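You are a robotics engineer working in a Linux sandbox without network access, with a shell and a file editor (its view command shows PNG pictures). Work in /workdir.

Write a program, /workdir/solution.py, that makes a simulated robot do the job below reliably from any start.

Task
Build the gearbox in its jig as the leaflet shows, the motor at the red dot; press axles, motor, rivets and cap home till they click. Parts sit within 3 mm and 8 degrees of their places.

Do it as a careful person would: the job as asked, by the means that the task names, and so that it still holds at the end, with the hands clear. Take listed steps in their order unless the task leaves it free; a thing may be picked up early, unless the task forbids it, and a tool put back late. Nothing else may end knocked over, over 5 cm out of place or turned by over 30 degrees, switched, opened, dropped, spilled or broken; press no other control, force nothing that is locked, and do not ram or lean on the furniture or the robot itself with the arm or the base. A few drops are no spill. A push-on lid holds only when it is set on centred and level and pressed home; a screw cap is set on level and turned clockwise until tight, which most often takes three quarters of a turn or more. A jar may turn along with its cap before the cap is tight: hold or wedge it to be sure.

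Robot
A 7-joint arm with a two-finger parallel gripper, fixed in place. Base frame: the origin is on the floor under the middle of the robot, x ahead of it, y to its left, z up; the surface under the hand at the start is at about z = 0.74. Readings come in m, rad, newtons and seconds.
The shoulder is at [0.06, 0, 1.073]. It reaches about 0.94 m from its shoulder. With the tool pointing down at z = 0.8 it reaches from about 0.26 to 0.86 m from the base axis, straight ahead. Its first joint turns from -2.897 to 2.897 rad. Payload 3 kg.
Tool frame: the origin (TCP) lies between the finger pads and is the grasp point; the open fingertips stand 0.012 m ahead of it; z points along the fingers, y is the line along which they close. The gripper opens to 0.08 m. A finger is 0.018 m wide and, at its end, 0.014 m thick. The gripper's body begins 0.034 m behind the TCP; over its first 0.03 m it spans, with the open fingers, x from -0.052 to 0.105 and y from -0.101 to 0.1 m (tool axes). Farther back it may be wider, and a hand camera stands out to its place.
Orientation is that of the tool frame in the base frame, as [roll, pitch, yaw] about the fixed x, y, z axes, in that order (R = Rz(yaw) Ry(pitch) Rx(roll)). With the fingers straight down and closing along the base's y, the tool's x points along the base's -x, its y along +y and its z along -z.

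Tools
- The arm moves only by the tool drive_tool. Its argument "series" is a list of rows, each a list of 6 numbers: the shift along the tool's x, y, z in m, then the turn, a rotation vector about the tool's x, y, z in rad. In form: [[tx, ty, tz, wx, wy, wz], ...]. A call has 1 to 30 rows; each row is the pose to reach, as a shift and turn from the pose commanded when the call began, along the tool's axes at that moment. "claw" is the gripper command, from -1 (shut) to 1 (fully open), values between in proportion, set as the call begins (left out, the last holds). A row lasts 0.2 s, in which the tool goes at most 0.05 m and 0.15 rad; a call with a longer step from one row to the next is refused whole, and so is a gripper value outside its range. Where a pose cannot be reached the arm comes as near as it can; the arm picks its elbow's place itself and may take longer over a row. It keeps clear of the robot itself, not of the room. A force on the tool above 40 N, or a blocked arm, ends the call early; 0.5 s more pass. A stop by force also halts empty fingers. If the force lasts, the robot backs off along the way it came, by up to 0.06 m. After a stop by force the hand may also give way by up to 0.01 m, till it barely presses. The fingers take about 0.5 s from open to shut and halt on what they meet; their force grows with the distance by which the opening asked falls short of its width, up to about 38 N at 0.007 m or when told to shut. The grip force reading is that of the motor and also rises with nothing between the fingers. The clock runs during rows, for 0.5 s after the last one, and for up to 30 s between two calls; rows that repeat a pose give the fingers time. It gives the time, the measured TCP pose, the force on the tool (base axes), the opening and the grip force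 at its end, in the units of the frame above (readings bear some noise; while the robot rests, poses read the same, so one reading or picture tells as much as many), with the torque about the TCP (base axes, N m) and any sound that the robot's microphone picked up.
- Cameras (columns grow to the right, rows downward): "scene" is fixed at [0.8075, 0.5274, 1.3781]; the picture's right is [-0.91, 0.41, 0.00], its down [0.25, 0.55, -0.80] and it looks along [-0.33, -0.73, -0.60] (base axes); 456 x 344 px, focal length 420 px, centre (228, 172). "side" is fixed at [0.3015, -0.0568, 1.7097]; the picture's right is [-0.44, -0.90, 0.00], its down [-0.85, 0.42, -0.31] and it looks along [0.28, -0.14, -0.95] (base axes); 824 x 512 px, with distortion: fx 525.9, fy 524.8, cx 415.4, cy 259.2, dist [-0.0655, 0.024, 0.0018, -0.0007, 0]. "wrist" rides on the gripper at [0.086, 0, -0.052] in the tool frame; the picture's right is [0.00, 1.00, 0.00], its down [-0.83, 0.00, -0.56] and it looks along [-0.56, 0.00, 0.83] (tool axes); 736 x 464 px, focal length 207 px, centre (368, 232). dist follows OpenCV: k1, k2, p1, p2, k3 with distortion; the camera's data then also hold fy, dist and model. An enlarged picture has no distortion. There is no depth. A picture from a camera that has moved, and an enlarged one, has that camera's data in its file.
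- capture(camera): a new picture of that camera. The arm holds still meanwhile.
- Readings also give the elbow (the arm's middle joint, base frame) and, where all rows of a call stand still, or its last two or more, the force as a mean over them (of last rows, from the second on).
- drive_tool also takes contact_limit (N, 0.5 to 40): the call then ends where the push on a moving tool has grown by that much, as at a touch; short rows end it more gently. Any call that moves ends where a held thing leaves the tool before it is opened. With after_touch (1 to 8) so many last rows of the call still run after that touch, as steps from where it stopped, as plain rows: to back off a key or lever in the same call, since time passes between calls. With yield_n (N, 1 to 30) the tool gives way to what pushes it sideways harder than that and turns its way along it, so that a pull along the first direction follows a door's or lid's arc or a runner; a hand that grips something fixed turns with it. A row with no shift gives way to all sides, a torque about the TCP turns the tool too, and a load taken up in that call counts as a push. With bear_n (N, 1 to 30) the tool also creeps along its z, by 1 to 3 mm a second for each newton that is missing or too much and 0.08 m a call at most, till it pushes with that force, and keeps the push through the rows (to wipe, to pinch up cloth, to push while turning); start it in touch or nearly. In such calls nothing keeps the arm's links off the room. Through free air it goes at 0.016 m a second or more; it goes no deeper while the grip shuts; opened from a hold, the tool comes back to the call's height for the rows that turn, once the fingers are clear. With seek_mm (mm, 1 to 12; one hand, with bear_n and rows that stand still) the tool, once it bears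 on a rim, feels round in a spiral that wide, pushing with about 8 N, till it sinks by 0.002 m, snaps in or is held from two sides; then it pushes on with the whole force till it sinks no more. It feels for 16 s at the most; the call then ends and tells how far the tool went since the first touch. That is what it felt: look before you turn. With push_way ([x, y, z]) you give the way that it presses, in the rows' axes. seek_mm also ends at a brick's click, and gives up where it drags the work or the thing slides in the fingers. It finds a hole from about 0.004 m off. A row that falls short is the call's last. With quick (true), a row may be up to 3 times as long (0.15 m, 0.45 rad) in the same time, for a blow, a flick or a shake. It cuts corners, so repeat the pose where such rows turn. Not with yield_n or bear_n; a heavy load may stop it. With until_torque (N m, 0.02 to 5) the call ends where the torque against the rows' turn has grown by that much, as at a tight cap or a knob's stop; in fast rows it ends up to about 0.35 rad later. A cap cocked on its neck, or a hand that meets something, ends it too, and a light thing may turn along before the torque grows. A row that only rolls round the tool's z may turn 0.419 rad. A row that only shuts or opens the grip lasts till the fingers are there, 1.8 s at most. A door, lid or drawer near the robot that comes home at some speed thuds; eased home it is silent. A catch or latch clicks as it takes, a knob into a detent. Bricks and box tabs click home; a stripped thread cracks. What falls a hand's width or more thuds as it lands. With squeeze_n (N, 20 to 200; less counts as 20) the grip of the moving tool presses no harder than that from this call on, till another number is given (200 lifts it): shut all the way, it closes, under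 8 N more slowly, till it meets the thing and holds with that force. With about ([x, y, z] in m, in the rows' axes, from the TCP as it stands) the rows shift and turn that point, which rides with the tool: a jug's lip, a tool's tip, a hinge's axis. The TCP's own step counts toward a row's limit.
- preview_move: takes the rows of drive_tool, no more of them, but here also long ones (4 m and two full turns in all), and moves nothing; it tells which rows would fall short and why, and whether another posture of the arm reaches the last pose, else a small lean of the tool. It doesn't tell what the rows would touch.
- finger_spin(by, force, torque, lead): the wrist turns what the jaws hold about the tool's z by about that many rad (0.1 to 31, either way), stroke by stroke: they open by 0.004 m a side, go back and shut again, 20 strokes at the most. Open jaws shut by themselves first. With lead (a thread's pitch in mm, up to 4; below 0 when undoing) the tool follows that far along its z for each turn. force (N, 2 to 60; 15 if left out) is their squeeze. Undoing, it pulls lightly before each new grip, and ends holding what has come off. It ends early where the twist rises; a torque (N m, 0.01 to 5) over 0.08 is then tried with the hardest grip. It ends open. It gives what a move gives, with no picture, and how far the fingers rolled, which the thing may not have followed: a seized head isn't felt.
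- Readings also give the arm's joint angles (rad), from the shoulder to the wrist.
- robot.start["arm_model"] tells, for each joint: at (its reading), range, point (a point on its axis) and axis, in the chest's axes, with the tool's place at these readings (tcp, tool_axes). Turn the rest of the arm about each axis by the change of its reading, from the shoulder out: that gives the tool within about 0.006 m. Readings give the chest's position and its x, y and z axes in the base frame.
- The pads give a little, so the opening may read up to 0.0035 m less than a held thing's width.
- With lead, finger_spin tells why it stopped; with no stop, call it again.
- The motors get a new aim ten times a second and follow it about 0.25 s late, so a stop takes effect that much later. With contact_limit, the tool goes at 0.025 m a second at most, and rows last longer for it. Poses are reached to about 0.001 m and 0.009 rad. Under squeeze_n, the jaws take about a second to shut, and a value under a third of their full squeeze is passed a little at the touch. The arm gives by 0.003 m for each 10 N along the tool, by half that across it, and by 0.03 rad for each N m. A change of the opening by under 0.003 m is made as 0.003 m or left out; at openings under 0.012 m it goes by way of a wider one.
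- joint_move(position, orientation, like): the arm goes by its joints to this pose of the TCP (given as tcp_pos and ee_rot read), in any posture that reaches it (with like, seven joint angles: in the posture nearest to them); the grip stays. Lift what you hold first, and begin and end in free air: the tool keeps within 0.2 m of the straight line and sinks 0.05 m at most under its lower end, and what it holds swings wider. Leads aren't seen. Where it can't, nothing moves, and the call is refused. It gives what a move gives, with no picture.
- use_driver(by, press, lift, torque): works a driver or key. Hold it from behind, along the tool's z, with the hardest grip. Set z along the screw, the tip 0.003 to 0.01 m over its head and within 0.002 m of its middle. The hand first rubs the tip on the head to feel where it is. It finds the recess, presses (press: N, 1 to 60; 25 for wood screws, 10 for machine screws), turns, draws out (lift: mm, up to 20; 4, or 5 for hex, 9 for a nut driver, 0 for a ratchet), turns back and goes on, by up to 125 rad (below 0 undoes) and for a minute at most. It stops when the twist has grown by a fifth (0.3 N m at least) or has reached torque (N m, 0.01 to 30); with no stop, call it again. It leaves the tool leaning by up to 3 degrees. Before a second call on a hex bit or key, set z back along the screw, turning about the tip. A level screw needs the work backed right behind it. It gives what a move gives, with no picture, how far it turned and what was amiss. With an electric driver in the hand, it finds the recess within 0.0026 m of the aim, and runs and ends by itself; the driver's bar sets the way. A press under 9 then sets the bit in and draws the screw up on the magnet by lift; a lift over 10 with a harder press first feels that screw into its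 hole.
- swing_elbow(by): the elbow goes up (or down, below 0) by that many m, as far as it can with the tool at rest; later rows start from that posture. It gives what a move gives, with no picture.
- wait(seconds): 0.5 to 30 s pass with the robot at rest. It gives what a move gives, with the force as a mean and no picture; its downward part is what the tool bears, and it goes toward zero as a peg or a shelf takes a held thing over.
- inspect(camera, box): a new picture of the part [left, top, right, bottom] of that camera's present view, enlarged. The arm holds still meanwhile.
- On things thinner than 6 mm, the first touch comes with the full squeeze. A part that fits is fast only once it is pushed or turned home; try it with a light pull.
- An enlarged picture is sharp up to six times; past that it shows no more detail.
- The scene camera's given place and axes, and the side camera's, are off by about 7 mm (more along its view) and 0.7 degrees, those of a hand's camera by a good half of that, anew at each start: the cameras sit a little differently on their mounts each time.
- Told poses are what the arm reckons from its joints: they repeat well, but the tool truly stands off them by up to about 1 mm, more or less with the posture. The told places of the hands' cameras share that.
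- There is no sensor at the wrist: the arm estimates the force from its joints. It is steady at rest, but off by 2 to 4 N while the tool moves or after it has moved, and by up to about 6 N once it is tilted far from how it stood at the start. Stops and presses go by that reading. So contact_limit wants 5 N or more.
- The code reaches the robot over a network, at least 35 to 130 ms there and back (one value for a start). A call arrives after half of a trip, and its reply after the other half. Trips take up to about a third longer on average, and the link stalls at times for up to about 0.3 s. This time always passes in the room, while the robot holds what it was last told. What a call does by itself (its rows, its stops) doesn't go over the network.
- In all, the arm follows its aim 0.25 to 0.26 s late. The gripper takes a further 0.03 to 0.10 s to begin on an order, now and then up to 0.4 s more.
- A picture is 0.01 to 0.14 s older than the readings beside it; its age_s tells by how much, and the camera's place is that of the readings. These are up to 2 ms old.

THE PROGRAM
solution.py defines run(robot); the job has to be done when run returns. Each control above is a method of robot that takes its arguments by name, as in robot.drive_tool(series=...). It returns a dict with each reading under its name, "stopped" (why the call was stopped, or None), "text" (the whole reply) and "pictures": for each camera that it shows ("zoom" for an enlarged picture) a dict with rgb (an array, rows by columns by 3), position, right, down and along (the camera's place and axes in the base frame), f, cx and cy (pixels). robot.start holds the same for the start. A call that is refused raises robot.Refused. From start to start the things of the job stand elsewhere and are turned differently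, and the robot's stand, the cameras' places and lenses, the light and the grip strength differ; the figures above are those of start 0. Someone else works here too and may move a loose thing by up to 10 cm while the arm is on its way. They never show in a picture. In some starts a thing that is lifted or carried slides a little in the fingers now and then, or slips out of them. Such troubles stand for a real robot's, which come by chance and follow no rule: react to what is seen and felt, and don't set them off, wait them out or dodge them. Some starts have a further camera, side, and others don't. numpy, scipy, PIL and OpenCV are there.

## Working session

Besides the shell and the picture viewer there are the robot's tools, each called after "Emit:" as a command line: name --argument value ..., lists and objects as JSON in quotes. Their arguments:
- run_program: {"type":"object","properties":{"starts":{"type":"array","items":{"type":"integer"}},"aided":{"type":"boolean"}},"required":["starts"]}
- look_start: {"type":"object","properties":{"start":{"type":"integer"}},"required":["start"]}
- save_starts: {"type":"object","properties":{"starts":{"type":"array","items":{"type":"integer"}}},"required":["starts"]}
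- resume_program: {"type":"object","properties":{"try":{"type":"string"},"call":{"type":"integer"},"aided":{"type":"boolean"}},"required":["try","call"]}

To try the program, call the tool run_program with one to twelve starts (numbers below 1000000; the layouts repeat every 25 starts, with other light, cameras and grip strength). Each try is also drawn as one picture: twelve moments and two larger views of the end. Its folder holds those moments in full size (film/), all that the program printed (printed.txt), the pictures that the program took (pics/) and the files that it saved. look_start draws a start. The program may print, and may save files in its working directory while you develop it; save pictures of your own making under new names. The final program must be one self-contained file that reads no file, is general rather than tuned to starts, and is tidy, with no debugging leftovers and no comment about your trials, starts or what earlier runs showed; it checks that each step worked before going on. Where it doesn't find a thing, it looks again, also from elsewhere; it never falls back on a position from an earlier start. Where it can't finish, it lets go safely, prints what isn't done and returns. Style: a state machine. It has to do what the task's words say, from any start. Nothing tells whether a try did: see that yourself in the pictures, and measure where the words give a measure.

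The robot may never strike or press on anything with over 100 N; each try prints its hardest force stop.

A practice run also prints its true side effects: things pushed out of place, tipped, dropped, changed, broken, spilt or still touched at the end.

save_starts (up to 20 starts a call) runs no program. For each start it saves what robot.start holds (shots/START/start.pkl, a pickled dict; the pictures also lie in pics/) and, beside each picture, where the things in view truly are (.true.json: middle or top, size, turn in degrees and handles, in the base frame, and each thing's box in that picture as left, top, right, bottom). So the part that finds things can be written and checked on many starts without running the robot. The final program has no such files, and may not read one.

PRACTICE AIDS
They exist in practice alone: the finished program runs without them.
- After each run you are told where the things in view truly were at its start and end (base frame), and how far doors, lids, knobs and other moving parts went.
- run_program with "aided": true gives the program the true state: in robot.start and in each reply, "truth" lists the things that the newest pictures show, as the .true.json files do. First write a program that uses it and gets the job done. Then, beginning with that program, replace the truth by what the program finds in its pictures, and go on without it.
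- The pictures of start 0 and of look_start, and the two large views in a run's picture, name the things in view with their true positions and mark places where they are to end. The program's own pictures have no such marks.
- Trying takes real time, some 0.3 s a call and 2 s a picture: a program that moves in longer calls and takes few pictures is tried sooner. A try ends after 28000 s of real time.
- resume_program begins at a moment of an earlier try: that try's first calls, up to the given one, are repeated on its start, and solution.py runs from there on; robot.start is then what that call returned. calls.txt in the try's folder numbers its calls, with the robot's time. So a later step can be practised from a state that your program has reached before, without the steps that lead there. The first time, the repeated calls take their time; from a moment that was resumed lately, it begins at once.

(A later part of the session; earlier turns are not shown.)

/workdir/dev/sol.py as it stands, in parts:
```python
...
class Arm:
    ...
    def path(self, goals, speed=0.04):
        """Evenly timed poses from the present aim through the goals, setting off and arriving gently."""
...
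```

Emit:
run_program --starts '[900,901,902,903,904,905,906,907,908,909,910,911]'

```text
start 900: the program ran to its end; ended at 1803 s after 901 calls; force stops 0; side effects: none; picture: runs/060_start900/film.png
truly, at the start (base frame, m): grey gear case middle [0.498, -0.107, 0.757], turned 71.0 degrees; white gear middle [0.76, -0.104, 0.758], turned -89.0 degrees; white gear middle [0.761, -0.154, 0.758], turned -89.0 degrees; white gear middle [0.762, -0.204, 0.758], turned -89.0 degrees; orange output gear middle [0.688, -0.258, 0.762], turned -163.0 degrees; long red sleeve middle [0.619, -0.008, 0.756], turned -57.0 degrees; blue top plate middle [0.569, -0.345, 0.75], turned -91.0 degrees; black feed roller middle [0.693, -0.087, 0.752], turned -121.0 degrees; small motor middle [0.643, -0.067, 0.751], turned 91.0 degrees; black push rivet middle [0.493, -0.217, 0.745], turned -80.0 degrees; black push rivet middle [0.407, -0.381, 0.745], turned -155.0 degrees; green shaft cap middle [0.643, -0.383, 0.75], turned -6.0 degrees; plate rest middle [0.569, -0.345, 0.744], turned -91.0 degrees
truly, at the end (base frame, m): grey gear case middle [0.62, 0.047, 0.765], turned -90.0 degrees; white gear middle [0.62, 0.077, 0.762], turned -30.0 degrees; white gear middle [0.621, 0.053, 0.766], turned -30.0 degrees; white gear middle [0.62, 0.029, 0.77], turned -30.0 degrees; orange output gear middle [0.62, 0.005, 0.786], turned -134.0 degrees; long red sleeve middle [0.62, 0.077, 0.773], turned 20.0 degrees; blue top plate middle [0.62, 0.047, 0.783], turned -90.0 degrees; black feed roller middle [0.692, -0.087, 0.752], turned -121.0 degrees; small motor middle [0.62, 0.1, 0.772], turned -89.0 degrees; black push rivet middle [0.641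, 0.108, 0.784], turned 17.0 degrees; black push rivet middle [0.599, 0.108, 0.784], turned 60.0 degrees; black push rivet middle [0.594, -0.317, 0.745], turned 83.0 degrees; black push rivet middle [0.599, -0.013, 0.784], turned -135.0 degrees; green shaft cap middle [0.643, -0.383, 0.75], turned -6.0 degrees; beige parts board middle [0.707, -0.23, 0.749], turned -89.0 degrees; plate rest middle [0.569, -0.343, 0.744], turned -89.0 degrees
The output gear has slipped from the fingers and is looked for anew.
The blue sleeve has slipped from the fingers and is looked for anew.
The plate has slipped from the fingers and is looked for anew.
The rivet has slipped from the fingers and is looked for anew.
The rivet has slipped from the fingers and is looked for anew.
The rivet has slipped from the fingers and is looked for anew.
Not built in: rivet, roller, cap

start 901: the program ran to its end; ended at 1040 s after 623 calls; force stops 0; side effects: none; picture: runs/060_start901/film.png
truly, at the start (base frame, m): grey gear case middle [0.462, 0.252, 0.757], turned -137.0 degrees; white gear middle [0.656, 0.511, 0.758], turned -45.0 degrees; white gear middle [0.691, 0.476, 0.758], turned -45.0 degrees; white gear middle [0.727, 0.44, 0.758], turned -45.0 degrees; orange output gear middle [0.762, 0.405, 0.77], turned -45.0 degrees; long red sleeve middle [0.837, 0.356, 0.754], turned 160.0 degrees; middle yellow sleeve middle [0.633, 0.411, 0.752], turned -148.0 degrees; short blue sleeve middle [0.723, 0.324, 0.75], turned 23.0 degrees; blue top plate middle [0.71, 0.185, 0.75], turned -47.0 degrees; black feed roller middle [0.604, 0.181, 0.746], turned 57.0 degrees; small motor middle [0.584, 0.56, 0.748], turned -15.0 degrees; black push rivet middle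 [0.653, 0.147, 0.745], turned -164.0 degrees; black push rivet middle [0.536, 0.422, 0.746], turned -148.0 degrees; black push rivet middle [0.356, 0.448, 0.745], turned -130.0 degrees; black push rivet middle [0.591, 0.315, 0.745], turned -152.0 degrees; green shaft cap middle [0.86, 0.216, 0.744], turned 169.0 degrees
truly, at the end (base frame, m): grey gear case middle [0.44, 0.508, 0.765], turned -45.0 degrees; white gear middle [0.419, 0.529, 0.762], turned 15.0 degrees; white gear middle [0.436, 0.512, 0.766], turned 9.0 degrees; white gear middle [0.453, 0.495, 0.77], turned 17.0 degrees; orange output gear middle [0.47, 0.478, 0.786], turned -30.0 degrees; long red sleeve middle [0.419, 0.529, 0.773], turned -111.0 degrees; middle yellow sleeve middle [0.436, 0.512, 0.775], turned -75.0 degrees; short blue sleeve middle [0.453, 0.495, 0.777], turned 2.0 degrees; blue top plate middle [0.44, 0.508, 0.783], turned -45.0 degrees; black feed roller middle [0.47, 0.478, 0.791], turned 87.0 degrees; steel axle middle [0.453, 0.495, 0.769], turned 15.0 degrees; small motor middle [0.403, 0.545, 0.772], turned -45.0 degrees; black push rivet middle [0.498, 0.48, 0.784], turned 0.0 degrees; black push rivet middle [0.412, 0.565, 0.784], turned 98.0 degrees; black push rivet middle [0.382, 0.535, 0.784], turned -150.0 degrees; black push rivet middle [0.468, 0.45, 0.784], turned -150.0 degrees
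The gearbox is built.

start 902: the program ran to its end; ended at 1066 s after 654 calls; force stops 0; side effects: none; picture: runs/060_start902/film.png
truly, at the start (base frame, m): grey gear case middle [0.282, -0.402, 0.757], turned 112.0 degrees; white gear middle [0.511, -0.585, 0.758], turned -135.0 degrees; white gear middle [0.476, -0.62, 0.758], turned -135.0 degrees; white gear middle [0.44, -0.656, 0.758], turned -135.0 degrees; orange output gear middle [0.376, -0.67, 0.762], turned 92.0 degrees; long red sleeve middle [0.372, -0.371, 0.748], turned -127.0 degrees; middle yellow sleeve middle [0.46, -0.692, 0.746], turned 52.0 degrees; short blue sleeve middle [0.344, -0.563, 0.75], turned 80.0 degrees; blue top plate middle [0.193, -0.562, 0.75], turned -132.0 degrees; black feed roller middle [0.096, -0.609, 0.746], turned 161.0 degrees; small motor middle [0.489, -0.486, 0.748], turned 64.0 degrees; black push rivet middle [0.219, -0.764, 0.745], turned 113.0 degrees; black push rivet middle [0.243, -0.679, 0.751], turned 33.0 degrees; black push rivet middle [0.405, -0.594, 0.751], turned -74.0 degrees; black push rivet middle [0.425, -0.543, 0.751], turned 12.0 degrees; green shaft cap middle [0.143, -0.703, 0.744], turned 88.0 degrees
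truly, at the end (base frame, m): grey gear case middle [0.508, -0.37, 0.765], turned -135.0 degrees; white gear middle [0.529, -0.349, 0.762], turned -90.0 degrees; white gear middle [0.512, -0.366, 0.766], turned -75.0 degrees; white gear middle [0.495, -0.382, 0.77], turned -75.0 degrees; orange output gear middle [0.478, -0.4, 0.786], turned 102.0 degrees; long red sleeve middle [0.529, -0.349, 0.773], turned -53.0 degrees; middle yellow sleeve middle [0.512, -0.366, 0.775], turned 109.0 degrees; short blue sleeve middle [0.495, -0.383, 0.777], turned 152.0 degrees; blue top plate middle [0.507, -0.37, 0.783], turned -135.0 degrees; black feed roller middle [0.478, -0.399, 0.791], turned -166.0 degrees; steel axle middle [0.495, -0.382, 0.769], turned -75.0 degrees; small motor middle [0.545, -0.332, 0.772], turned -134.0 degrees; black push rivet middle [0.48, -0.427, 0.784], turned 30.0 degrees; black push rivet middle [0.45, -0.398, 0.784], turned 180.0 degrees; black push rivet middle [0.565, -0.342, 0.784], turned -15.0 degrees; black push rivet middle [0.536, -0.312, 0.784], turned 178.0 degrees
The rivet has slipped from the fingers and is looked for anew.
The roller has slipped from the fingers and is looked for anew.
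The gearbox is built.

start 903: the program ran to its end; ended at 969 s after 582 calls; force stops 0; side effects: none; picture: runs/060_start903/film.png
truly, at the start (base frame, m): grey gear case middle [0.379, 0.345, 0.757], turned -10.0 degrees; white gear middle [0.656, 0.511, 0.758], turned -45.0 degrees; white gear middle [0.691, 0.476, 0.758], turned -45.0 degrees; white gear middle [0.727, 0.44, 0.758], turned -45.0 degrees; orange output gear middle [0.747, 0.378, 0.762], turned 11.0 degrees; long red sleeve middle [0.458, 0.604, 0.748], turned 175.0 degrees; middle yellow sleeve middle [0.817, 0.296, 0.752], turned -142.0 degrees; short blue sleeve middle [0.582, 0.112, 0.744], turned 4.0 degrees; blue top plate middle [0.666, 0.21, 0.75], turned -45.0 degrees; black feed roller middle [0.465, 0.208, 0.746], turned 39.0 degrees; small motor middle [0.492, 0.475, 0.757], turned 159.0 degrees; black push rivet middle [0.858, 0.25, 0.745], turned 83.0 degrees; black push rivet middle [0.798, 0.194, 0.745], turned -28.0 degrees; black push rivet middle [0.537, 0.184, 0.745], turned -39.0 degrees; black push rivet middle [0.494, 0.268, 0.745], turned 44.0 degrees; green shaft cap middle [0.559, 0.271, 0.744], turned 20.0 degrees
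truly, at the end (base frame, m): grey gear case middle [0.44, 0.508, 0.765], turned -45.0 degrees; white gear middle [0.419, 0.529, 0.762], turned 15.0 degrees; white gear middle [0.436, 0.512, 0.766], turned 12.0 degrees; white gear middle [0.453, 0.495, 0.77], turned 29.0 degrees; orange output gear middle [0.47, 0.478, 0.787], turned 22.0 degrees; long red sleeve middle [0.419, 0.529, 0.773], turned -124.0 degrees; middle yellow sleeve middle [0.436, 0.512, 0.775], turned -49.0 degrees; short blue sleeve middle [0.453, 0.495, 0.777], turned -23.0 degrees; blue top plate middle [0.44, 0.508, 0.783], turned -45.0 degrees; black feed roller middle [0.471, 0.478, 0.791], turned 53.0 degrees; steel axle middle [0.453, 0.495, 0.769], turned 15.0 degrees; small motor middle [0.403, 0.545, 0.772], turned 135.0 degrees; black push rivet middle [0.383, 0.536, 0.784], turned -134.0 degrees; black push rivet middle [0.498, 0.48, 0.784], turned -6.0 degrees; black push rivet middle [0.468, 0.45, 0.784], turned -65.0 degrees; black push rivet middle [0.412, 0.565, 0.784], turned 108.0 degrees
The gearbox is built.

start 904: the program ran to its end; ended at 1255 s after 765 calls; force stops 0; side effects: none; picture: runs/060_start904/film.png
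truly, at the start (base frame, m): grey gear case middle [0.337, 0.323, 0.757], turned 146.0 degrees; white gear middle [0.656, 0.511, 0.758], turned -45.0 degrees; white gear middle [0.691, 0.476, 0.758], turned -45.0 degrees; white gear middle [0.727, 0.44, 0.758], turned -45.0 degrees; orange output gear middle [0.796, 0.328, 0.762], turned 87.0 degrees; long red sleeve middle [0.535, 0.553, 0.748], turned 19.0 degrees; middle yellow sleeve middle [0.803, 0.189, 0.746], turned -141.0 degrees; short blue sleeve middle [0.593, 0.537, 0.744], turned 48.0 degrees; blue top plate middle [0.649, 0.152, 0.75], turned -41.0 degrees; black feed roller middle [0.816, 0.398, 0.751], turned 86.0 degrees; small motor middle [0.555, 0.381, 0.748], turned 83.0 degrees; black push rivet middle [0.841, 0.256, 0.745], turned 148.0 degrees; black push rivet middle [0.874, 0.267, 0.745], turned 89.0 degrees; black push rivet middle [0.544, 0.506, 0.745], turned -168.0 degrees; black push rivet middle [0.774, 0.444, 0.746], turned 46.0 degrees; green shaft cap middle [0.579, 0.309, 0.744], turned -35.0 degrees
truly, at the end (base frame, m): grey gear case middle [0.44, 0.508, 0.765], turned -45.0 degrees; white gear middle [0.419, 0.529, 0.762], turned 15.0 degrees; white gear middle [0.436, 0.512, 0.766], turned 15.0 degrees; white gear middle [0.453, 0.495, 0.77], turned 47.0 degrees; orange output gear middle [0.47, 0.478, 0.786], turned 97.0 degrees; long red sleeve middle [0.419, 0.529, 0.773], turned 115.0 degrees; middle yellow sleeve middle [0.436, 0.512, 0.775], turned -48.0 degrees; short blue sleeve middle [0.453, 0.495, 0.777], turned -17.0 degrees; blue top plate middle [0.44, 0.508, 0.783], turned -45.0 degrees; black feed roller middle [0.47, 0.478, 0.791], turned 139.0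 degrees; steel axle middle [0.453, 0.495, 0.769], turned 14.0 degrees; small motor middle [0.403, 0.545, 0.772], turned 135.0 degrees; black push rivet middle [0.498, 0.48, 0.784], turned -60.0 degrees; black push rivet middle [0.383, 0.536, 0.784], turned -119.0 degrees; black push rivet middle [0.412, 0.565, 0.784], turned -32.0 degrees; black push rivet middle [0.468, 0.45, 0.784], turned -60.0 degrees
The yellow sleeve has slipped from the fingers and is looked for anew.
The gearbox is built.

start 905: the program ran to its end; ended at 1311 s after 763 calls; force stops 0; side effects: none; picture: runs/060_start905/film.png
truly, at the start (base frame, m): grey gear case middle [0.47, 0.316, 0.757], turned -161.0 degrees; white gear middle [0.616, 0.548, 0.758], turned -46.0 degrees; white gear middle [0.651, 0.513, 0.758], turned -46.0 degrees; white gear middle [0.686, 0.477, 0.758], turned -46.0 degrees; orange output gear middle [0.754, 0.435, 0.762], turned -21.0 degrees; long red sleeve middle [0.743, 0.301, 0.754], turned -149.0 degrees; middle yellow sleeve middle [0.677, 0.385, 0.752], turned 136.0 degrees; short blue sleeve middle [0.43, 0.512, 0.752], turned -142.0 degrees; blue top plate middle [0.615, 0.185, 0.75], turned -44.0 degrees; black feed roller middle [0.599, 0.44, 0.752], turned -48.0 degrees; small motor middle [0.582, 0.49, 0.754], turned -73.0 degrees; black push rivet middle [0.39, 0.244, 0.745], turned -47.0 degrees; black push rivet middle [0.457, 0.488, 0.753], turned -42.0 degrees; black push rivet middle [0.604, 0.307, 0.745], turned -162.0 degrees; black push rivet middle [0.327, 0.398, 0.745], turned 44.0 degrees; green shaft cap middle [0.677, 0.241, 0.744], turned 129.0 degrees
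truly, at the end (base frame, m): grey gear case middle [0.405, 0.543, 0.765], turned -45.0 degrees; white gear middle [0.384, 0.564, 0.762], turned 14.0 degrees; white gear middle [0.401, 0.547, 0.766], turned 2.0 degrees; white gear middle [0.417, 0.53, 0.77], turned -1.0 degrees; orange output gear middle [0.434, 0.512, 0.786], turned 0.0 degrees; long red sleeve middle [0.384, 0.564, 0.773], turned -28.0 degrees; middle yellow sleeve middle [0.401, 0.547, 0.775], turned -154.0 degrees; short blue sleeve middle [0.418, 0.53, 0.777], turned -175.0 degrees; blue top plate middle [0.404, 0.543, 0.783], turned -45.0 degrees; black feed roller middle [0.434, 0.512, 0.791], turned -59.0 degrees; steel axle middle [0.417, 0.53, 0.769], turned -2.0 degrees; small motor middle [0.367, 0.58, 0.772], turned 134.0 degrees; black push rivet middle [0.432, 0.485, 0.784], turned -83.0 degrees; black push rivet middle [0.347, 0.571, 0.784], turned -135.0 degrees; black push rivet middle [0.462, 0.514, 0.784], turned -62.0 degrees; black push rivet middle [0.377, 0.6, 0.784], turned -106.0 degrees
The blue sleeve has slipped from the fingers and is looked for anew.
The gearbox is built.

start 906: the program ran to its end; ended at 1241 s after 747 calls; force stops 0; side effects: none; picture: runs/060_start906/film.png
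truly, at the start (base frame, m): grey gear case middle [0.435, 0.009, 0.757], turned -18.0 degrees; white gear middle [0.775, -0.052, 0.758], turned -90.0 degrees; white gear middle [0.775, -0.102, 0.758], turned -90.0 degrees; white gear middle [0.775, -0.152, 0.758], turned -90.0 degrees; orange output gear middle [0.775, -0.202, 0.77], turned -90.0 degrees; long red sleeve middle [0.739, -0.057, 0.754], turned -73.0 degrees; middle yellow sleeve middle [0.521, -0.327, 0.746], turned -129.0 degrees; short blue sleeve middle [0.542, -0.038, 0.744], turned -16.0 degrees; blue top plate middle [0.583, -0.271, 0.75], turned -91.0 degrees; black feed roller middle [0.792, -0.301, 0.752], turned 94.0 degrees; small motor middle [0.696, 0.023, 0.748], turned -124.0 degrees; black push rivet middle [0.641, -0.243, 0.751], turned -77.0 degrees; black push rivet middle [0.587, -0.146, 0.745], turned 50.0 degrees; black push rivet middle [0.826, -0.143, 0.745], turned -138.0 degrees; black push rivet middle [0.765, 0.056, 0.745], turned -110.0 degrees; green shaft cap middle [0.4, -0.134, 0.744], turned 111.0 degrees
truly, at the end (base frame, m): grey gear case middle [0.62, 0.098, 0.765], turned -90.0 degrees; white gear middle [0.62, 0.128, 0.762], turned -44.0 degrees; white gear middle [0.621, 0.104, 0.766], turned -33.0 degrees; white gear middle [0.621, 0.08, 0.77], turned -31.0 degrees; orange output gear middle [0.621, 0.056, 0.786], turned -82.0 degrees; long red sleeve middle [0.62, 0.128, 0.773], turned -151.0 degrees; middle yellow sleeve middle [0.62, 0.104, 0.775], turned -46.0 degrees; short blue sleeve middle [0.62, 0.08, 0.777], turned 36.0 degrees; blue top plate middle [0.621, 0.097, 0.783], turned -90.0 degrees; black feed roller middle [0.621, 0.056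, 0.791], turned 109.0 degrees; steel axle middle [0.62, 0.08, 0.769], turned -30.0 degrees; small motor middle [0.62, 0.151, 0.772], turned 90.0 degrees; black push rivet middle [0.641, 0.037, 0.784], turned -44.0 degrees; black push rivet middle [0.599, 0.037, 0.784], turned -130.0 degrees; black push rivet middle [0.599, 0.158, 0.784], turned 15.0 degrees; black push rivet middle [0.641, 0.158, 0.784], turned -42.0 degrees
The motor has slipped from the fingers and is looked for anew.
The yellow sleeve has slipped from the fingers and is looked for anew.
The rivet has slipped from the fingers and is looked for anew.
The rivet has slipped from the fingers and is looked for anew.
The gearbox is built.

start 907: the program ran to its end; ended at 1136 s after 640 calls; force stops 0; side effects: none; picture: runs/060_start907/film.png
truly, at the start (base frame, m): grey gear case middle [0.469, -0.097, 0.757], turned 69.0 degrees; white gear middle [0.775, -0.102, 0.758], turned -90.0 degrees; white gear middle [0.775, -0.152, 0.758], turned -90.0 degrees; white gear middle [0.775, -0.202, 0.758], turned -90.0 degrees; orange output gear middle [0.802, -0.285, 0.762], turned -93.0 degrees; long red sleeve middle [0.813, -0.362, 0.748], turned -111.0 degrees; middle yellow sleeve middle [0.695, -0.429, 0.746], turned -94.0 degrees; short blue sleeve middle [0.817, -0.418, 0.744], turned -6.0 degrees; blue top plate middle [0.496, -0.328, 0.75], turned -62.0 degrees; black feed roller middle [0.584, -0.176, 0.746], turned -95.0 degrees; small motor middle [0.752, -0.017, 0.748], turned 136.0 degrees; black push rivet middle [0.603, -0.276, 0.745], turned -89.0 degrees; black push rivet middle [0.441, -0.201, 0.745], turned 78.0 degrees; black push rivet middle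 [0.658, -0.343, 0.751], turned -138.0 degrees; black push rivet middle [0.694, 0.011, 0.745], turned -127.0 degrees; green shaft cap middle [0.526, 0.068, 0.744], turned -58.0 degrees
truly, at the end (base frame, m): grey gear case middle [0.62, 0.047, 0.765], turned -90.0 degrees; white gear middle [0.62, 0.077, 0.762], turned -31.0 degrees; white gear middle [0.62, 0.053, 0.766], turned -30.0 degrees; white gear middle [0.62, 0.029, 0.77], turned -33.0 degrees; orange output gear middle [0.62, 0.005, 0.786], turned -92.0 degrees; long red sleeve middle [0.62, 0.077, 0.773], turned -32.0 degrees; middle yellow sleeve middle [0.62, 0.053, 0.775], turned 60.0 degrees; short blue sleeve middle [0.62, 0.029, 0.777], turned 38.0 degrees; blue top plate middle [0.62, 0.047, 0.783], turned -90.0 degrees; black feed roller middle [0.621, 0.005, 0.791], turned -79.0 degrees; steel axle middle [0.62, 0.029, 0.769], turned -30.0 degrees; small motor middle [0.62, 0.1, 0.772], turned 90.0 degrees; black push rivet middle [0.641, -0.013, 0.784], turned -15.0 degrees; black push rivet middle [0.599, -0.013, 0.784], turned -111.0 degrees; black push rivet middle [0.641, 0.108, 0.784], turned -104.0 degrees; black push rivet middle [0.599, 0.108, 0.784], turned -152.0 degrees
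The gearbox is built.

start 908: the program ran to its end; ended at 1126 s after 644 calls; force stops 0; side effects: none; picture: runs/060_start908/film.png
truly, at the start (base frame, m): grey gear case middle [0.396, -0.176, 0.757], turned 59.0 degrees; white gear middle [0.784, -0.06, 0.758], turned -91.0 degrees; white gear middle [0.783, -0.11, 0.758], turned -91.0 degrees; white gear middle [0.783, -0.16, 0.758], turned -91.0 degrees; orange output gear middle [0.752, -0.232, 0.762], turned 100.0 degrees; long red sleeve middle [0.694, 0.121, 0.748], turned 79.0 degrees; middle yellow sleeve middle [0.611, -0.385, 0.746], turned 100.0 degrees; short blue sleeve middle [0.759, 0.021, 0.744], turned -73.0 degrees; blue top plate middle [0.57, -0.273, 0.75], turned -90.0 degrees; black feed roller middle [0.635, -0.15, 0.75], turned -125.0 degrees; small motor middle [0.631, 0.013, 0.756], turned -114.0 degrees; black push rivet middle [0.633, -0.352, 0.745], turned 155.0 degrees; black push rivet middle [0.764, 0.068, 0.745], turned 54.0 degrees; black push rivet middle [0.559, -0.147, 0.745], turned -36.0 degrees; black push rivet middle [0.518, -0.391, 0.745], turned 142.0 degrees; green shaft cap middle [0.702, -0.277, 0.75], turned 63.0 degrees
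truly, at the end (base frame, m): grey gear case middle [0.62, 0.098, 0.765], turned -90.0 degrees; white gear middle [0.62, 0.128, 0.762], turned -45.0 degrees; white gear middle [0.62, 0.104, 0.766], turned -34.0 degrees; white gear middle [0.621, 0.08, 0.77], turned -31.0 degrees; orange output gear middle [0.62, 0.056, 0.786], turned 113.0 degrees; long red sleeve middle [0.621, 0.128, 0.773], turned 137.0 degrees; middle yellow sleeve middle [0.62, 0.103, 0.775], turned -127.0 degrees; blue top plate middle [0.62, 0.098, 0.783], turned -90.0 degrees; black feed roller middle [0.621, 0.056, 0.791], turned -124.0 degrees; steel axle middle [0.62, 0.08, 0.769], turned -30.0 degrees; small motor middle [0.62, 0.151, 0.772], turned -88.0 degrees; black push rivet middle [0.641, 0.037, 0.784], turned -75.0 degrees; black push rivet middle [0.599, 0.158, 0.784], turned -179.0 degrees; black push rivet middle [0.641, 0.158, 0.784], turned 31.0 degrees; black push rivet middle [0.599, 0.037, 0.784], turned -105.0 degrees; green shaft cap middle [0.62, 0.056, 0.802], turned 94.0 degrees
The rivet has slipped from the fingers and is looked for anew.
The gearbox is built.

start 909: the program ran to its end; ended at 1064 s after 620 calls; force stops 0; side effects: none; picture: runs/060_start909/film.png
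truly, at the start (base frame, m): grey gear case middle [0.464, 0.002, 0.757], turned 43.0 degrees; white gear middle [0.775, -0.002, 0.758], turned -90.0 degrees; white gear middle [0.775, -0.052, 0.758], turned -90.0 degrees; white gear middle [0.775, -0.102, 0.758], turned -90.0 degrees; orange output gear middle [0.754, -0.189, 0.762], turned 112.0 degrees; long red sleeve middle [0.829, 0.167, 0.748], turned -61.0 degrees; middle yellow sleeve middle [0.639, -0.335, 0.746], turned -90.0 degrees; short blue sleeve middle [0.529, 0.105, 0.744], turned -28.0 degrees; blue top plate middle [0.452, -0.194, 0.75], turned -98.0 degrees; black feed roller middle [0.723, -0.276, 0.752], turned -83.0 degrees; small motor middle [0.726, 0.034, 0.752], turned 90.0 degrees; black push rivet middle [0.567, -0.289, 0.745], turned -7.0 degrees; black push rivet middle [0.528, -0.195, 0.745], turned 155.0 degrees; black push rivet middle [0.478, -0.292, 0.745], turned -83.0 degrees; black push rivet middle [0.778, 0.12, 0.745], turned -102.0 degrees; green shaft cap middle [0.707, 0.08, 0.744], turned 60.0 degrees
truly, at the end (base frame, m): grey gear case middle [0.62, 0.147, 0.765], turned -90.0 degrees; white gear middle [0.62, 0.177, 0.762], turned -29.0 degrees; white gear middle [0.62, 0.153, 0.766], turned -44.0 degrees; white gear middle [0.62, 0.13, 0.77], turned -29.0 degrees; orange output gear middle [0.621, 0.105, 0.786], turned 143.0 degrees; long red sleeve middle [0.62, 0.177, 0.773], turned 74.0 degrees; middle yellow sleeve middle [0.621, 0.154, 0.775], turned 60.0 degrees; short blue sleeve middle [0.621, 0.129, 0.777], turned 2.0 degrees; blue top plate middle [0.62, 0.147, 0.783], turned -90.0 degrees; black feed roller middle [0.62, 0.105, 0.791], turned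 -23.0 degrees; steel axle middle [0.62, 0.129, 0.769], turned -69.0 degrees; small motor middle [0.62, 0.2, 0.772], turned 90.0 degrees; black push rivet middle [0.599, 0.087, 0.784], turned -134.0 degrees; black push rivet middle [0.641, 0.208, 0.784], turned 5.0 degrees; black push rivet middle [0.641, 0.087, 0.784], turned -79.0 degrees; black push rivet middle [0.599, 0.208, 0.784], turned -165.0 degrees
The gearbox is built.

start 910: the program ran to its end; ended at 1093 s after 655 calls; force stops 0; side effects: none; picture: runs/060_start910/film.png
truly, at the start (base frame, m): grey gear case middle [0.9, 0.278, 0.757], turned 50.0 degrees; white gear middle [0.656, 0.511, 0.758], turned -45.0 degrees; white gear middle [0.691, 0.476, 0.758], turned -45.0 degrees; white gear middle [0.727, 0.44, 0.758], turned -45.0 degrees; orange output gear middle [0.745, 0.355, 0.762], turned 40.0 degrees; long red sleeve middle [0.56, 0.538, 0.748], turned 144.0 degrees; middle yellow sleeve middle [0.495, 0.197, 0.746], turned 33.0 degrees; short blue sleeve middle [0.502, 0.372, 0.744], turned 133.0 degrees; blue top plate middle [0.655, 0.181, 0.75], turned -22.0 degrees; black feed roller middle [0.55, 0.311, 0.746], turned -81.0 degrees; steel axle middle [0.575, 0.432, 0.762], turned -45.0 degrees; small motor middle [0.54, 0.503, 0.748], turned 44.0 degrees; black push rivet middle [0.596, 0.6, 0.745], turned 25.0 degrees; black push rivet middle [0.599, 0.362, 0.746], turned -99.0 degrees; black push rivet middle [0.493, 0.589, 0.745], turned -123.0 degrees; green shaft cap middle [0.803, 0.284, 0.75], turned -153.0 degrees
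truly, at the end (base frame, m): grey gear case middle [0.44, 0.508, 0.765], turned -45.0 degrees; white gear middle [0.419, 0.529, 0.762], turned 15.0 degrees; white gear middle [0.436, 0.512, 0.766], turned 14.0 degrees; white gear middle [0.452, 0.495, 0.77], turned 3.0 degrees; orange output gear middle [0.47, 0.478, 0.786], turned 52.0 degrees; long red sleeve middle [0.419, 0.529, 0.773], turned -145.0 degrees; middle yellow sleeve middle [0.436, 0.512, 0.775], turned 87.0 degrees; short blue sleeve middle [0.453, 0.495, 0.777], turned 68.0 degrees; blue top plate middle [0.44, 0.508, 0.783], turned -45.0 degrees; black feed roller middle [0.47, 0.478, 0.791], turned -67.0 degrees; steel axle middle [0.453, 0.495, 0.769], turned 14.0 degrees; small motor middle [0.403, 0.545, 0.772], turned -45.0 degrees; black push rivet middle [0.412, 0.565, 0.784], turned 104.0 degrees; black push rivet middle [0.498, 0.48, 0.784], turned -5.0 degrees; black push rivet middle [0.468, 0.45, 0.784], turned -60.0 degrees; black push rivet middle [0.382, 0.536, 0.784], turned -148.0 degrees
The gearbox is built.

start 911: the program ran to its end; ended at 1304 s after 723 calls; force stops 0; side effects: none; picture: runs/060_start911/film.png
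truly, at the start (base frame, m): grey gear case middle [0.453, 0.066, 0.757], turned 119.0 degrees; white gear middle [0.775, -0.002, 0.758], turned -90.0 degrees; white gear middle [0.775, -0.052, 0.758], turned -90.0 degrees; white gear middle [0.775, -0.102, 0.758], turned -90.0 degrees; orange output gear middle [0.747, -0.168, 0.762], turned -121.0 degrees; long red sleeve middle [0.826, -0.315, 0.748], turned 86.0 degrees; middle yellow sleeve middle [0.716, -0.32, 0.746], turned -176.0 degrees; short blue sleeve middle [0.464, -0.115, 0.744], turned -107.0 degrees; blue top plate middle [0.492, -0.228, 0.75], turned -84.0 degrees; black feed roller middle [0.623, -0.332, 0.746], turned -167.0 degrees; small motor middle [0.715, 0.08, 0.748], turned -173.0 degrees; black push rivet middle [0.715, -0.064, 0.751], turned -66.0 degrees; black push rivet middle [0.819, -0.197, 0.748], turned 8.0 degrees; black push rivet middle [0.587, 0.014, 0.745], turned 140.0 degrees; black push rivet middle [0.417, -0.124, 0.745], turned -162.0 degrees; green shaft cap middle [0.797, -0.163, 0.75], turned -85.0 degrees
truly, at the end (base frame, m): grey gear case middle [0.62, 0.148, 0.765], turned -90.0 degrees; white gear middle [0.62, 0.178, 0.762], turned -46.0 degrees; white gear middle [0.62, 0.154, 0.766], turned -45.0 degrees; white gear middle [0.62, 0.13, 0.77], turned -33.0 degrees; orange output gear middle [0.62, 0.106, 0.786], turned -92.0 degrees; long red sleeve middle [0.62, 0.178, 0.773], turned -177.0 degrees; middle yellow sleeve middle [0.62, 0.154, 0.775], turned -45.0 degrees; blue top plate middle [0.62, 0.148, 0.783], turned -90.0 degrees; black feed roller middle [0.62, 0.106, 0.791], turned -138.0 degrees; steel axle middle [0.62, 0.13, 0.769],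 turned -46.0 degrees; small motor middle [0.62, 0.201, 0.772], turned 91.0 degrees; black push rivet middle [0.641, 0.208, 0.784], turned 0.0 degrees; black push rivet middle [0.641, 0.087, 0.784], turned 170.0 degrees; black push rivet middle [0.599, 0.208, 0.784], turned -167.0 degrees; black push rivet middle [0.599, 0.087, 0.784], turned -136.0 degrees; green shaft cap middle [0.62, 0.106, 0.802], turned -55.0 degrees
The gearbox is built.
```

View /workdir/runs/060_start900/film.png

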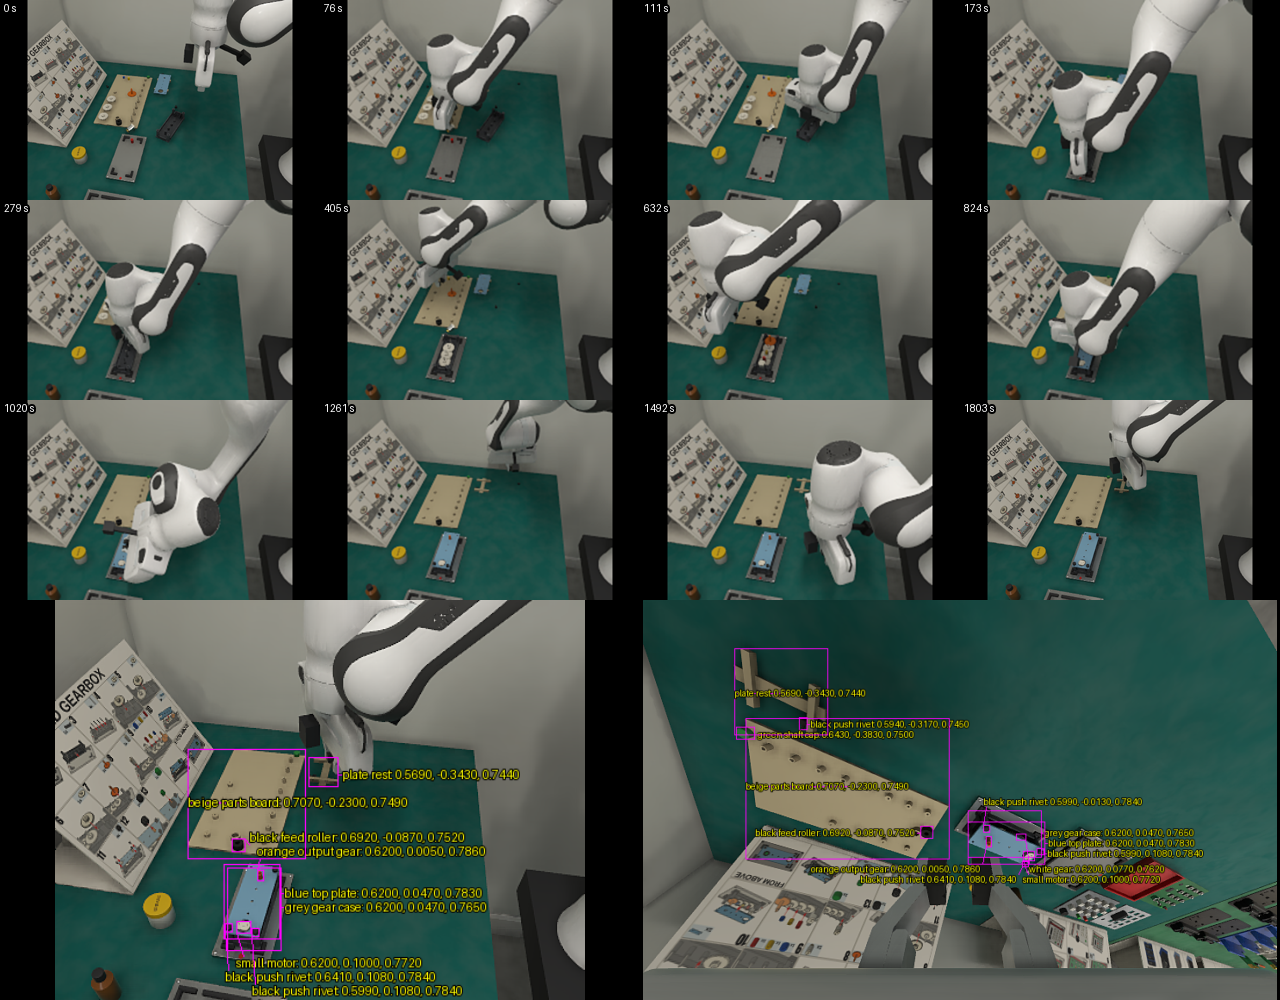

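```bash
cd /workdir; ls runs/060_start900; ls runs/060_start900/pics | grep -v json | tail -30; ls runs/060_start901/film; tail -130 runs/060_start900/calls.txt | awk '{print $1,$2,$4}' | tr '\n' ';' | cut -c1-3000; sed -n '/def rest_shape/,/^def /p' src/c_models.py
```

```text
calls.txt
film
film.png
pics
printed.txt
solution.py
903_zoom.png
905_zoom.png
907_zoom.png
909_zoom.png
911_zoom.png
913_zoom.png
915_zoom.png
917_zoom.png
919_zoom.png
922_zoom.png
924_zoom.png
926_zoom.png
928_zoom.png
930_zoom.png
932_zoom.png
934_zoom.png
936_zoom.png
938_zoom.png
940_zoom.png
942_zoom.png
944_zoom.png
946_zoom.png
948_zoom.png
950_zoom.png
952_zoom.png
955_zoom.png
957_zoom.png
959_zoom.png
961_zoom.png
963_zoom.png
00_0s.png
01_60s.png
02_84s.png
03_124s.png
04_177s.png
05_226s.png
06_330s.png
07_420s.png
08_592s.png
09_813s.png
10_906s.png
11_1040s.png
772 1393.8 inspect;773 1396.2 drive_tool;774 1396.3 inspect;775 1398.5 drive_tool;776 1398.6 inspect;777 1401.0 drive_tool;778 1401.1 inspect;779 1404.0 drive_tool;780 1404.0 inspect;781 1406.5 drive_tool;782 1406.6 inspect;783 1415.7 drive_tool;784 1415.8 inspect;785 1417.8 drive_tool;786 1417.9 inspect;787 1433.5 drive_tool;788 1433.6 inspect;789 1435.7 drive_tool;790 1435.7 inspect;791 1452.1 drive_tool;792 1452.2 inspect;793 1454.2 drive_tool;794 1454.3 inspect;795 1470.1 drive_tool;796 1470.2 inspect;797 1472.2 drive_tool;798 1472.3 inspect;799 1491.6 drive_tool;800 1491.7 inspect;801 1494.0 drive_tool;802 1494.0 inspect;803 1496.3 drive_tool;804 1496.3 inspect;805 1498.8 drive_tool;806 1498.9 inspect;807 1501.3 drive_tool;808 1501.4 inspect;809 1503.6 drive_tool;810 1503.7 inspect;811 1506.2 drive_tool;812 1506.3 inspect;813 1509.1 drive_tool;814 1509.2 inspect;815 1511.6 drive_tool;816 1511.7 inspect;817 1520.7 drive_tool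;818 1520.8 inspect;819 1522.8 drive_tool;820 1522.9 inspect;821 1539.3 drive_tool;822 1539.4 inspect;823 1541.4 drive_tool;824 1541.5 inspect;825 1557.8 drive_tool;826 1557.8 inspect;827 1559.9 drive_tool;828 1560.0 inspect;829 1576.2 drive_tool;830 1576.3 inspect;831 1578.4 drive_tool;832 1578.5 inspect;833 1596.9 drive_tool;834 1597.0 inspect;835 1599.7 drive_tool;836 1599.8 inspect;837 1602.1 drive_tool;838 1602.2 inspect;839 1604.6 drive_tool;840 1604.7 inspect;841 1607.1 drive_tool;842 1607.2 inspect;843 1609.4 drive_tool;844 1609.5 inspect;845 1611.9 drive_tool;846 1612.0 inspect;847 1614.8 drive_tool;848 1614.9 inspect;849 1617.5 drive_tool;850 1617.6 inspect;851 1626.6 drive_tool;852 1626.7 inspect;853 1628.7 drive_tool;854 1628.8 inspect;855 1644.8 drive_tool;856 1644.9 inspect;857 1646.9 drive_tool;858 1647.0 inspect;859 1663.4 drive_tool;860 1663.5 inspect;861 1665.6 drive_tool;862 1665.6 inspect;863 1682.2 drive_tool;864 1682.3 inspect;865 1684.3 drive_tool;866 1684.4 inspect;867 1702.5 drive_tool;868 1702.6 inspect;869 1704.9 drive_tool;870 1705.0 inspect;871 1707.2 drive_tool;872 1707.3 inspect;873 1709.7 drive_tool;874 1709.8 inspect;875 1712.3 drive_tool;876 1712.3 inspect;877 1714.6 drive_tool;878 1714.7 inspect;879 1717.1 drive_tool;880 1717.2 inspect;881 1720.1 drive_tool;882 1720.2 inspect;883 1722.6 drive_tool;884 1722.7 inspect;885 1731.8 drive_tool;886 1731.9 inspect;887 1734.0 drive_tool;888 1734.0 inspect;889 1749.3 drive_tool;890 1749.4 inspect;891 1751.5 drive_tool;892 1751.5 inspect;893 1767.1 drive_tool;894 1767.2 inspect;895 1769.3 drive_tool;896 1769.3 inspect;897 1784.3 drive_tool;898 1784.4 inspect;899 1786.4 drive_tool;900 1786.5 inspect;901 1802.6 drive_tool;
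def rest_shape():
    shape = Shape(1.5, "beige").box((-48, 48), (-8, 8), (0, 9))
    for side in SIDES:
        shape.box((30.5 * side, 38.5 * side), (-32, 32), (0, 9))
    return shape


def pot_shape():
```

```bash
cd /workdir; python - <<'E'
import cv2,numpy as np,glob,json,os
fs=sorted(glob.glob('runs/060_start900/pics/*_zoom.png'),key=lambda f:int(os.path.basename(f).split('_')[0]))
pick=[fs[-1],fs[-2],fs[-3],fs[-4]]
ims=[cv2.resize(cv2.imread(f),(600,378)) for f in pick]
cv2.imwrite('m.png',np.vstack([np.hstack(ims[:2]),np.hstack(ims[2:])]))
# caps at the end of the other tries: the last close picture of each
ims=[]
for s in range(901,912):
    fs=sorted(glob.glob(f'runs/060_start{s}/pics/*_zoom.png'),key=lambda f:int(os.path.basename(f).split('_')[0]))
    im=cv2.resize(cv2.imread(fs[-1]),(400,252)); cv2.putText(im,str(s),(5,20),0,0.7,(0,255,255),2); ims.append(im)
ims.append(ims[0]*0)
cv2.imwrite('m1.png',np.vstack([np.hstack(ims[i:i+3]) for i in range(0,12,3)]))
E
```

```text
(no output)
```

View /workdir/m.png

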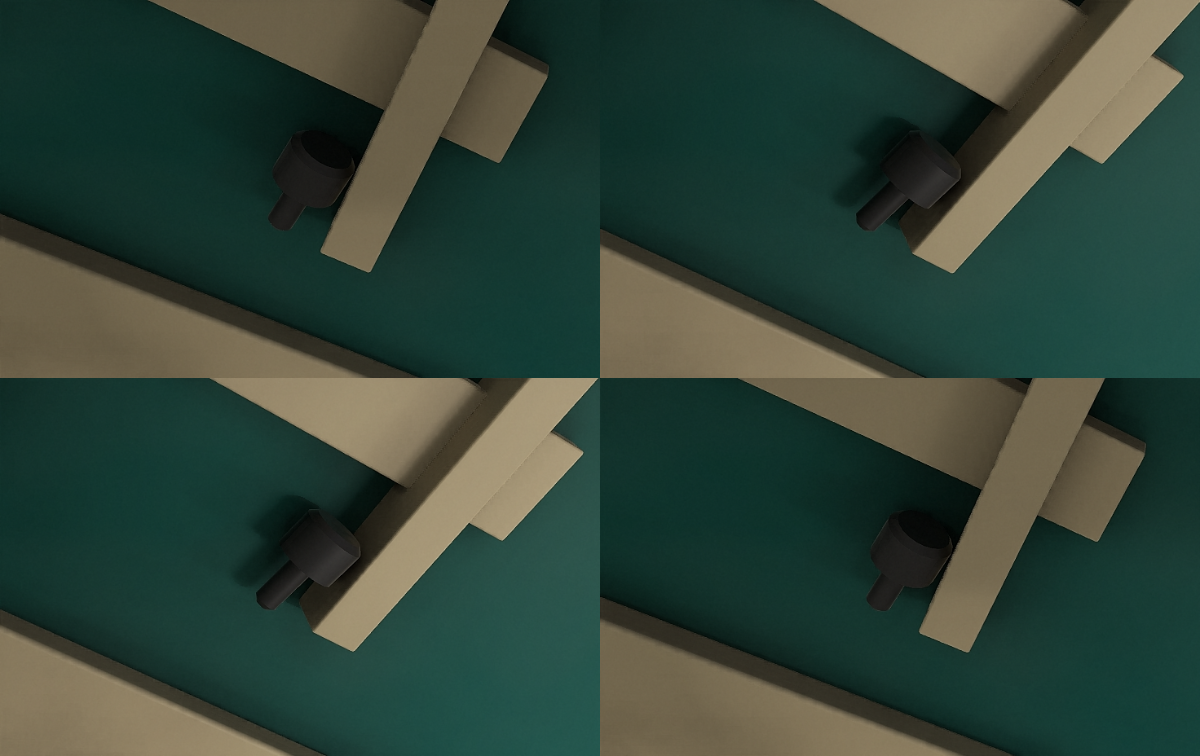

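View /workdir/m1.png

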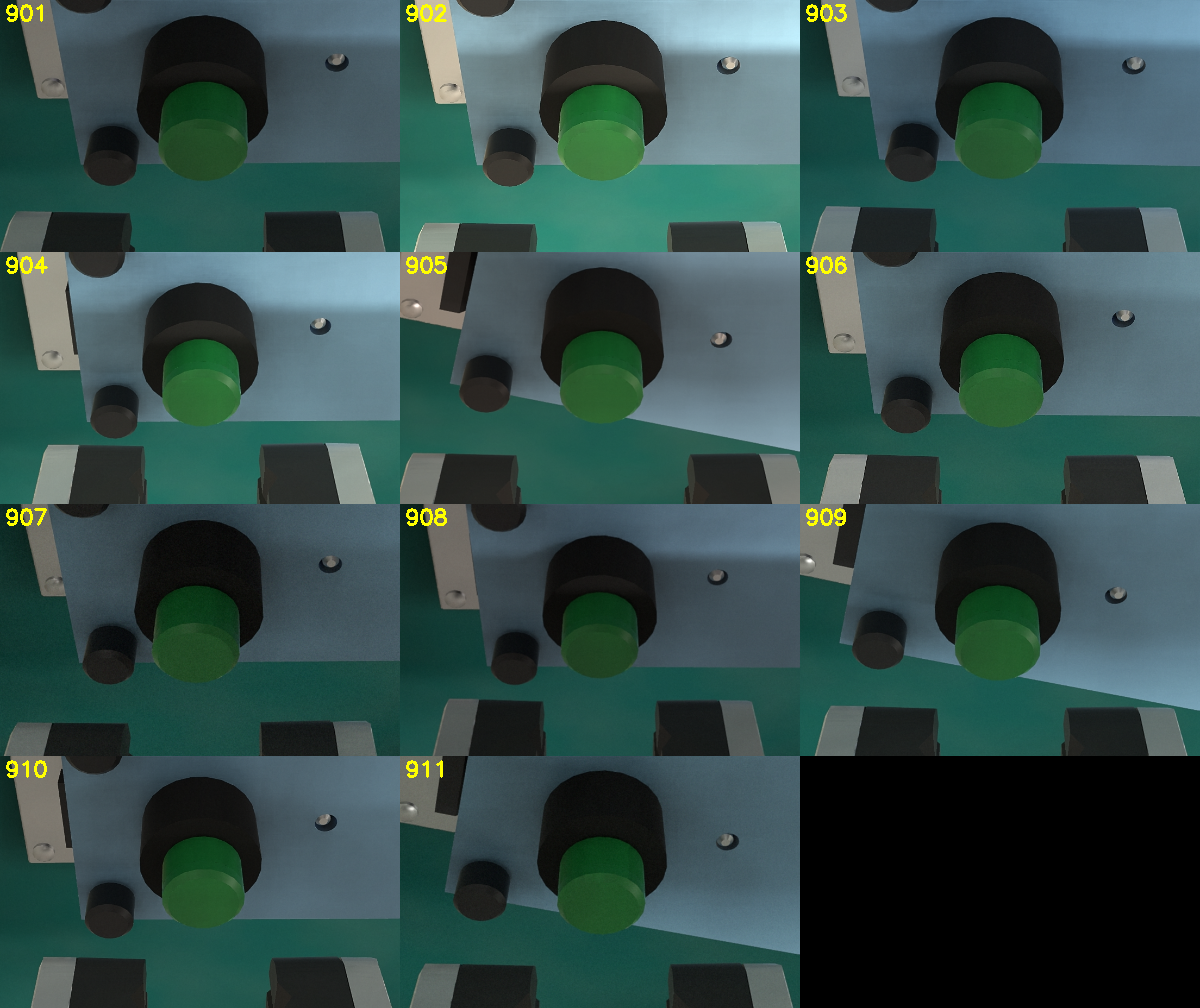

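```bash
cd /workdir; cmp solution.py runs/060_start911/solution.py && echo "same as tried"; cat runs/060_start9*/printed.txt | grep -c slipped; grep -l slipped runs/060_start9*/printed.txt | wc -l
```

```text
same as tried
15
6
```

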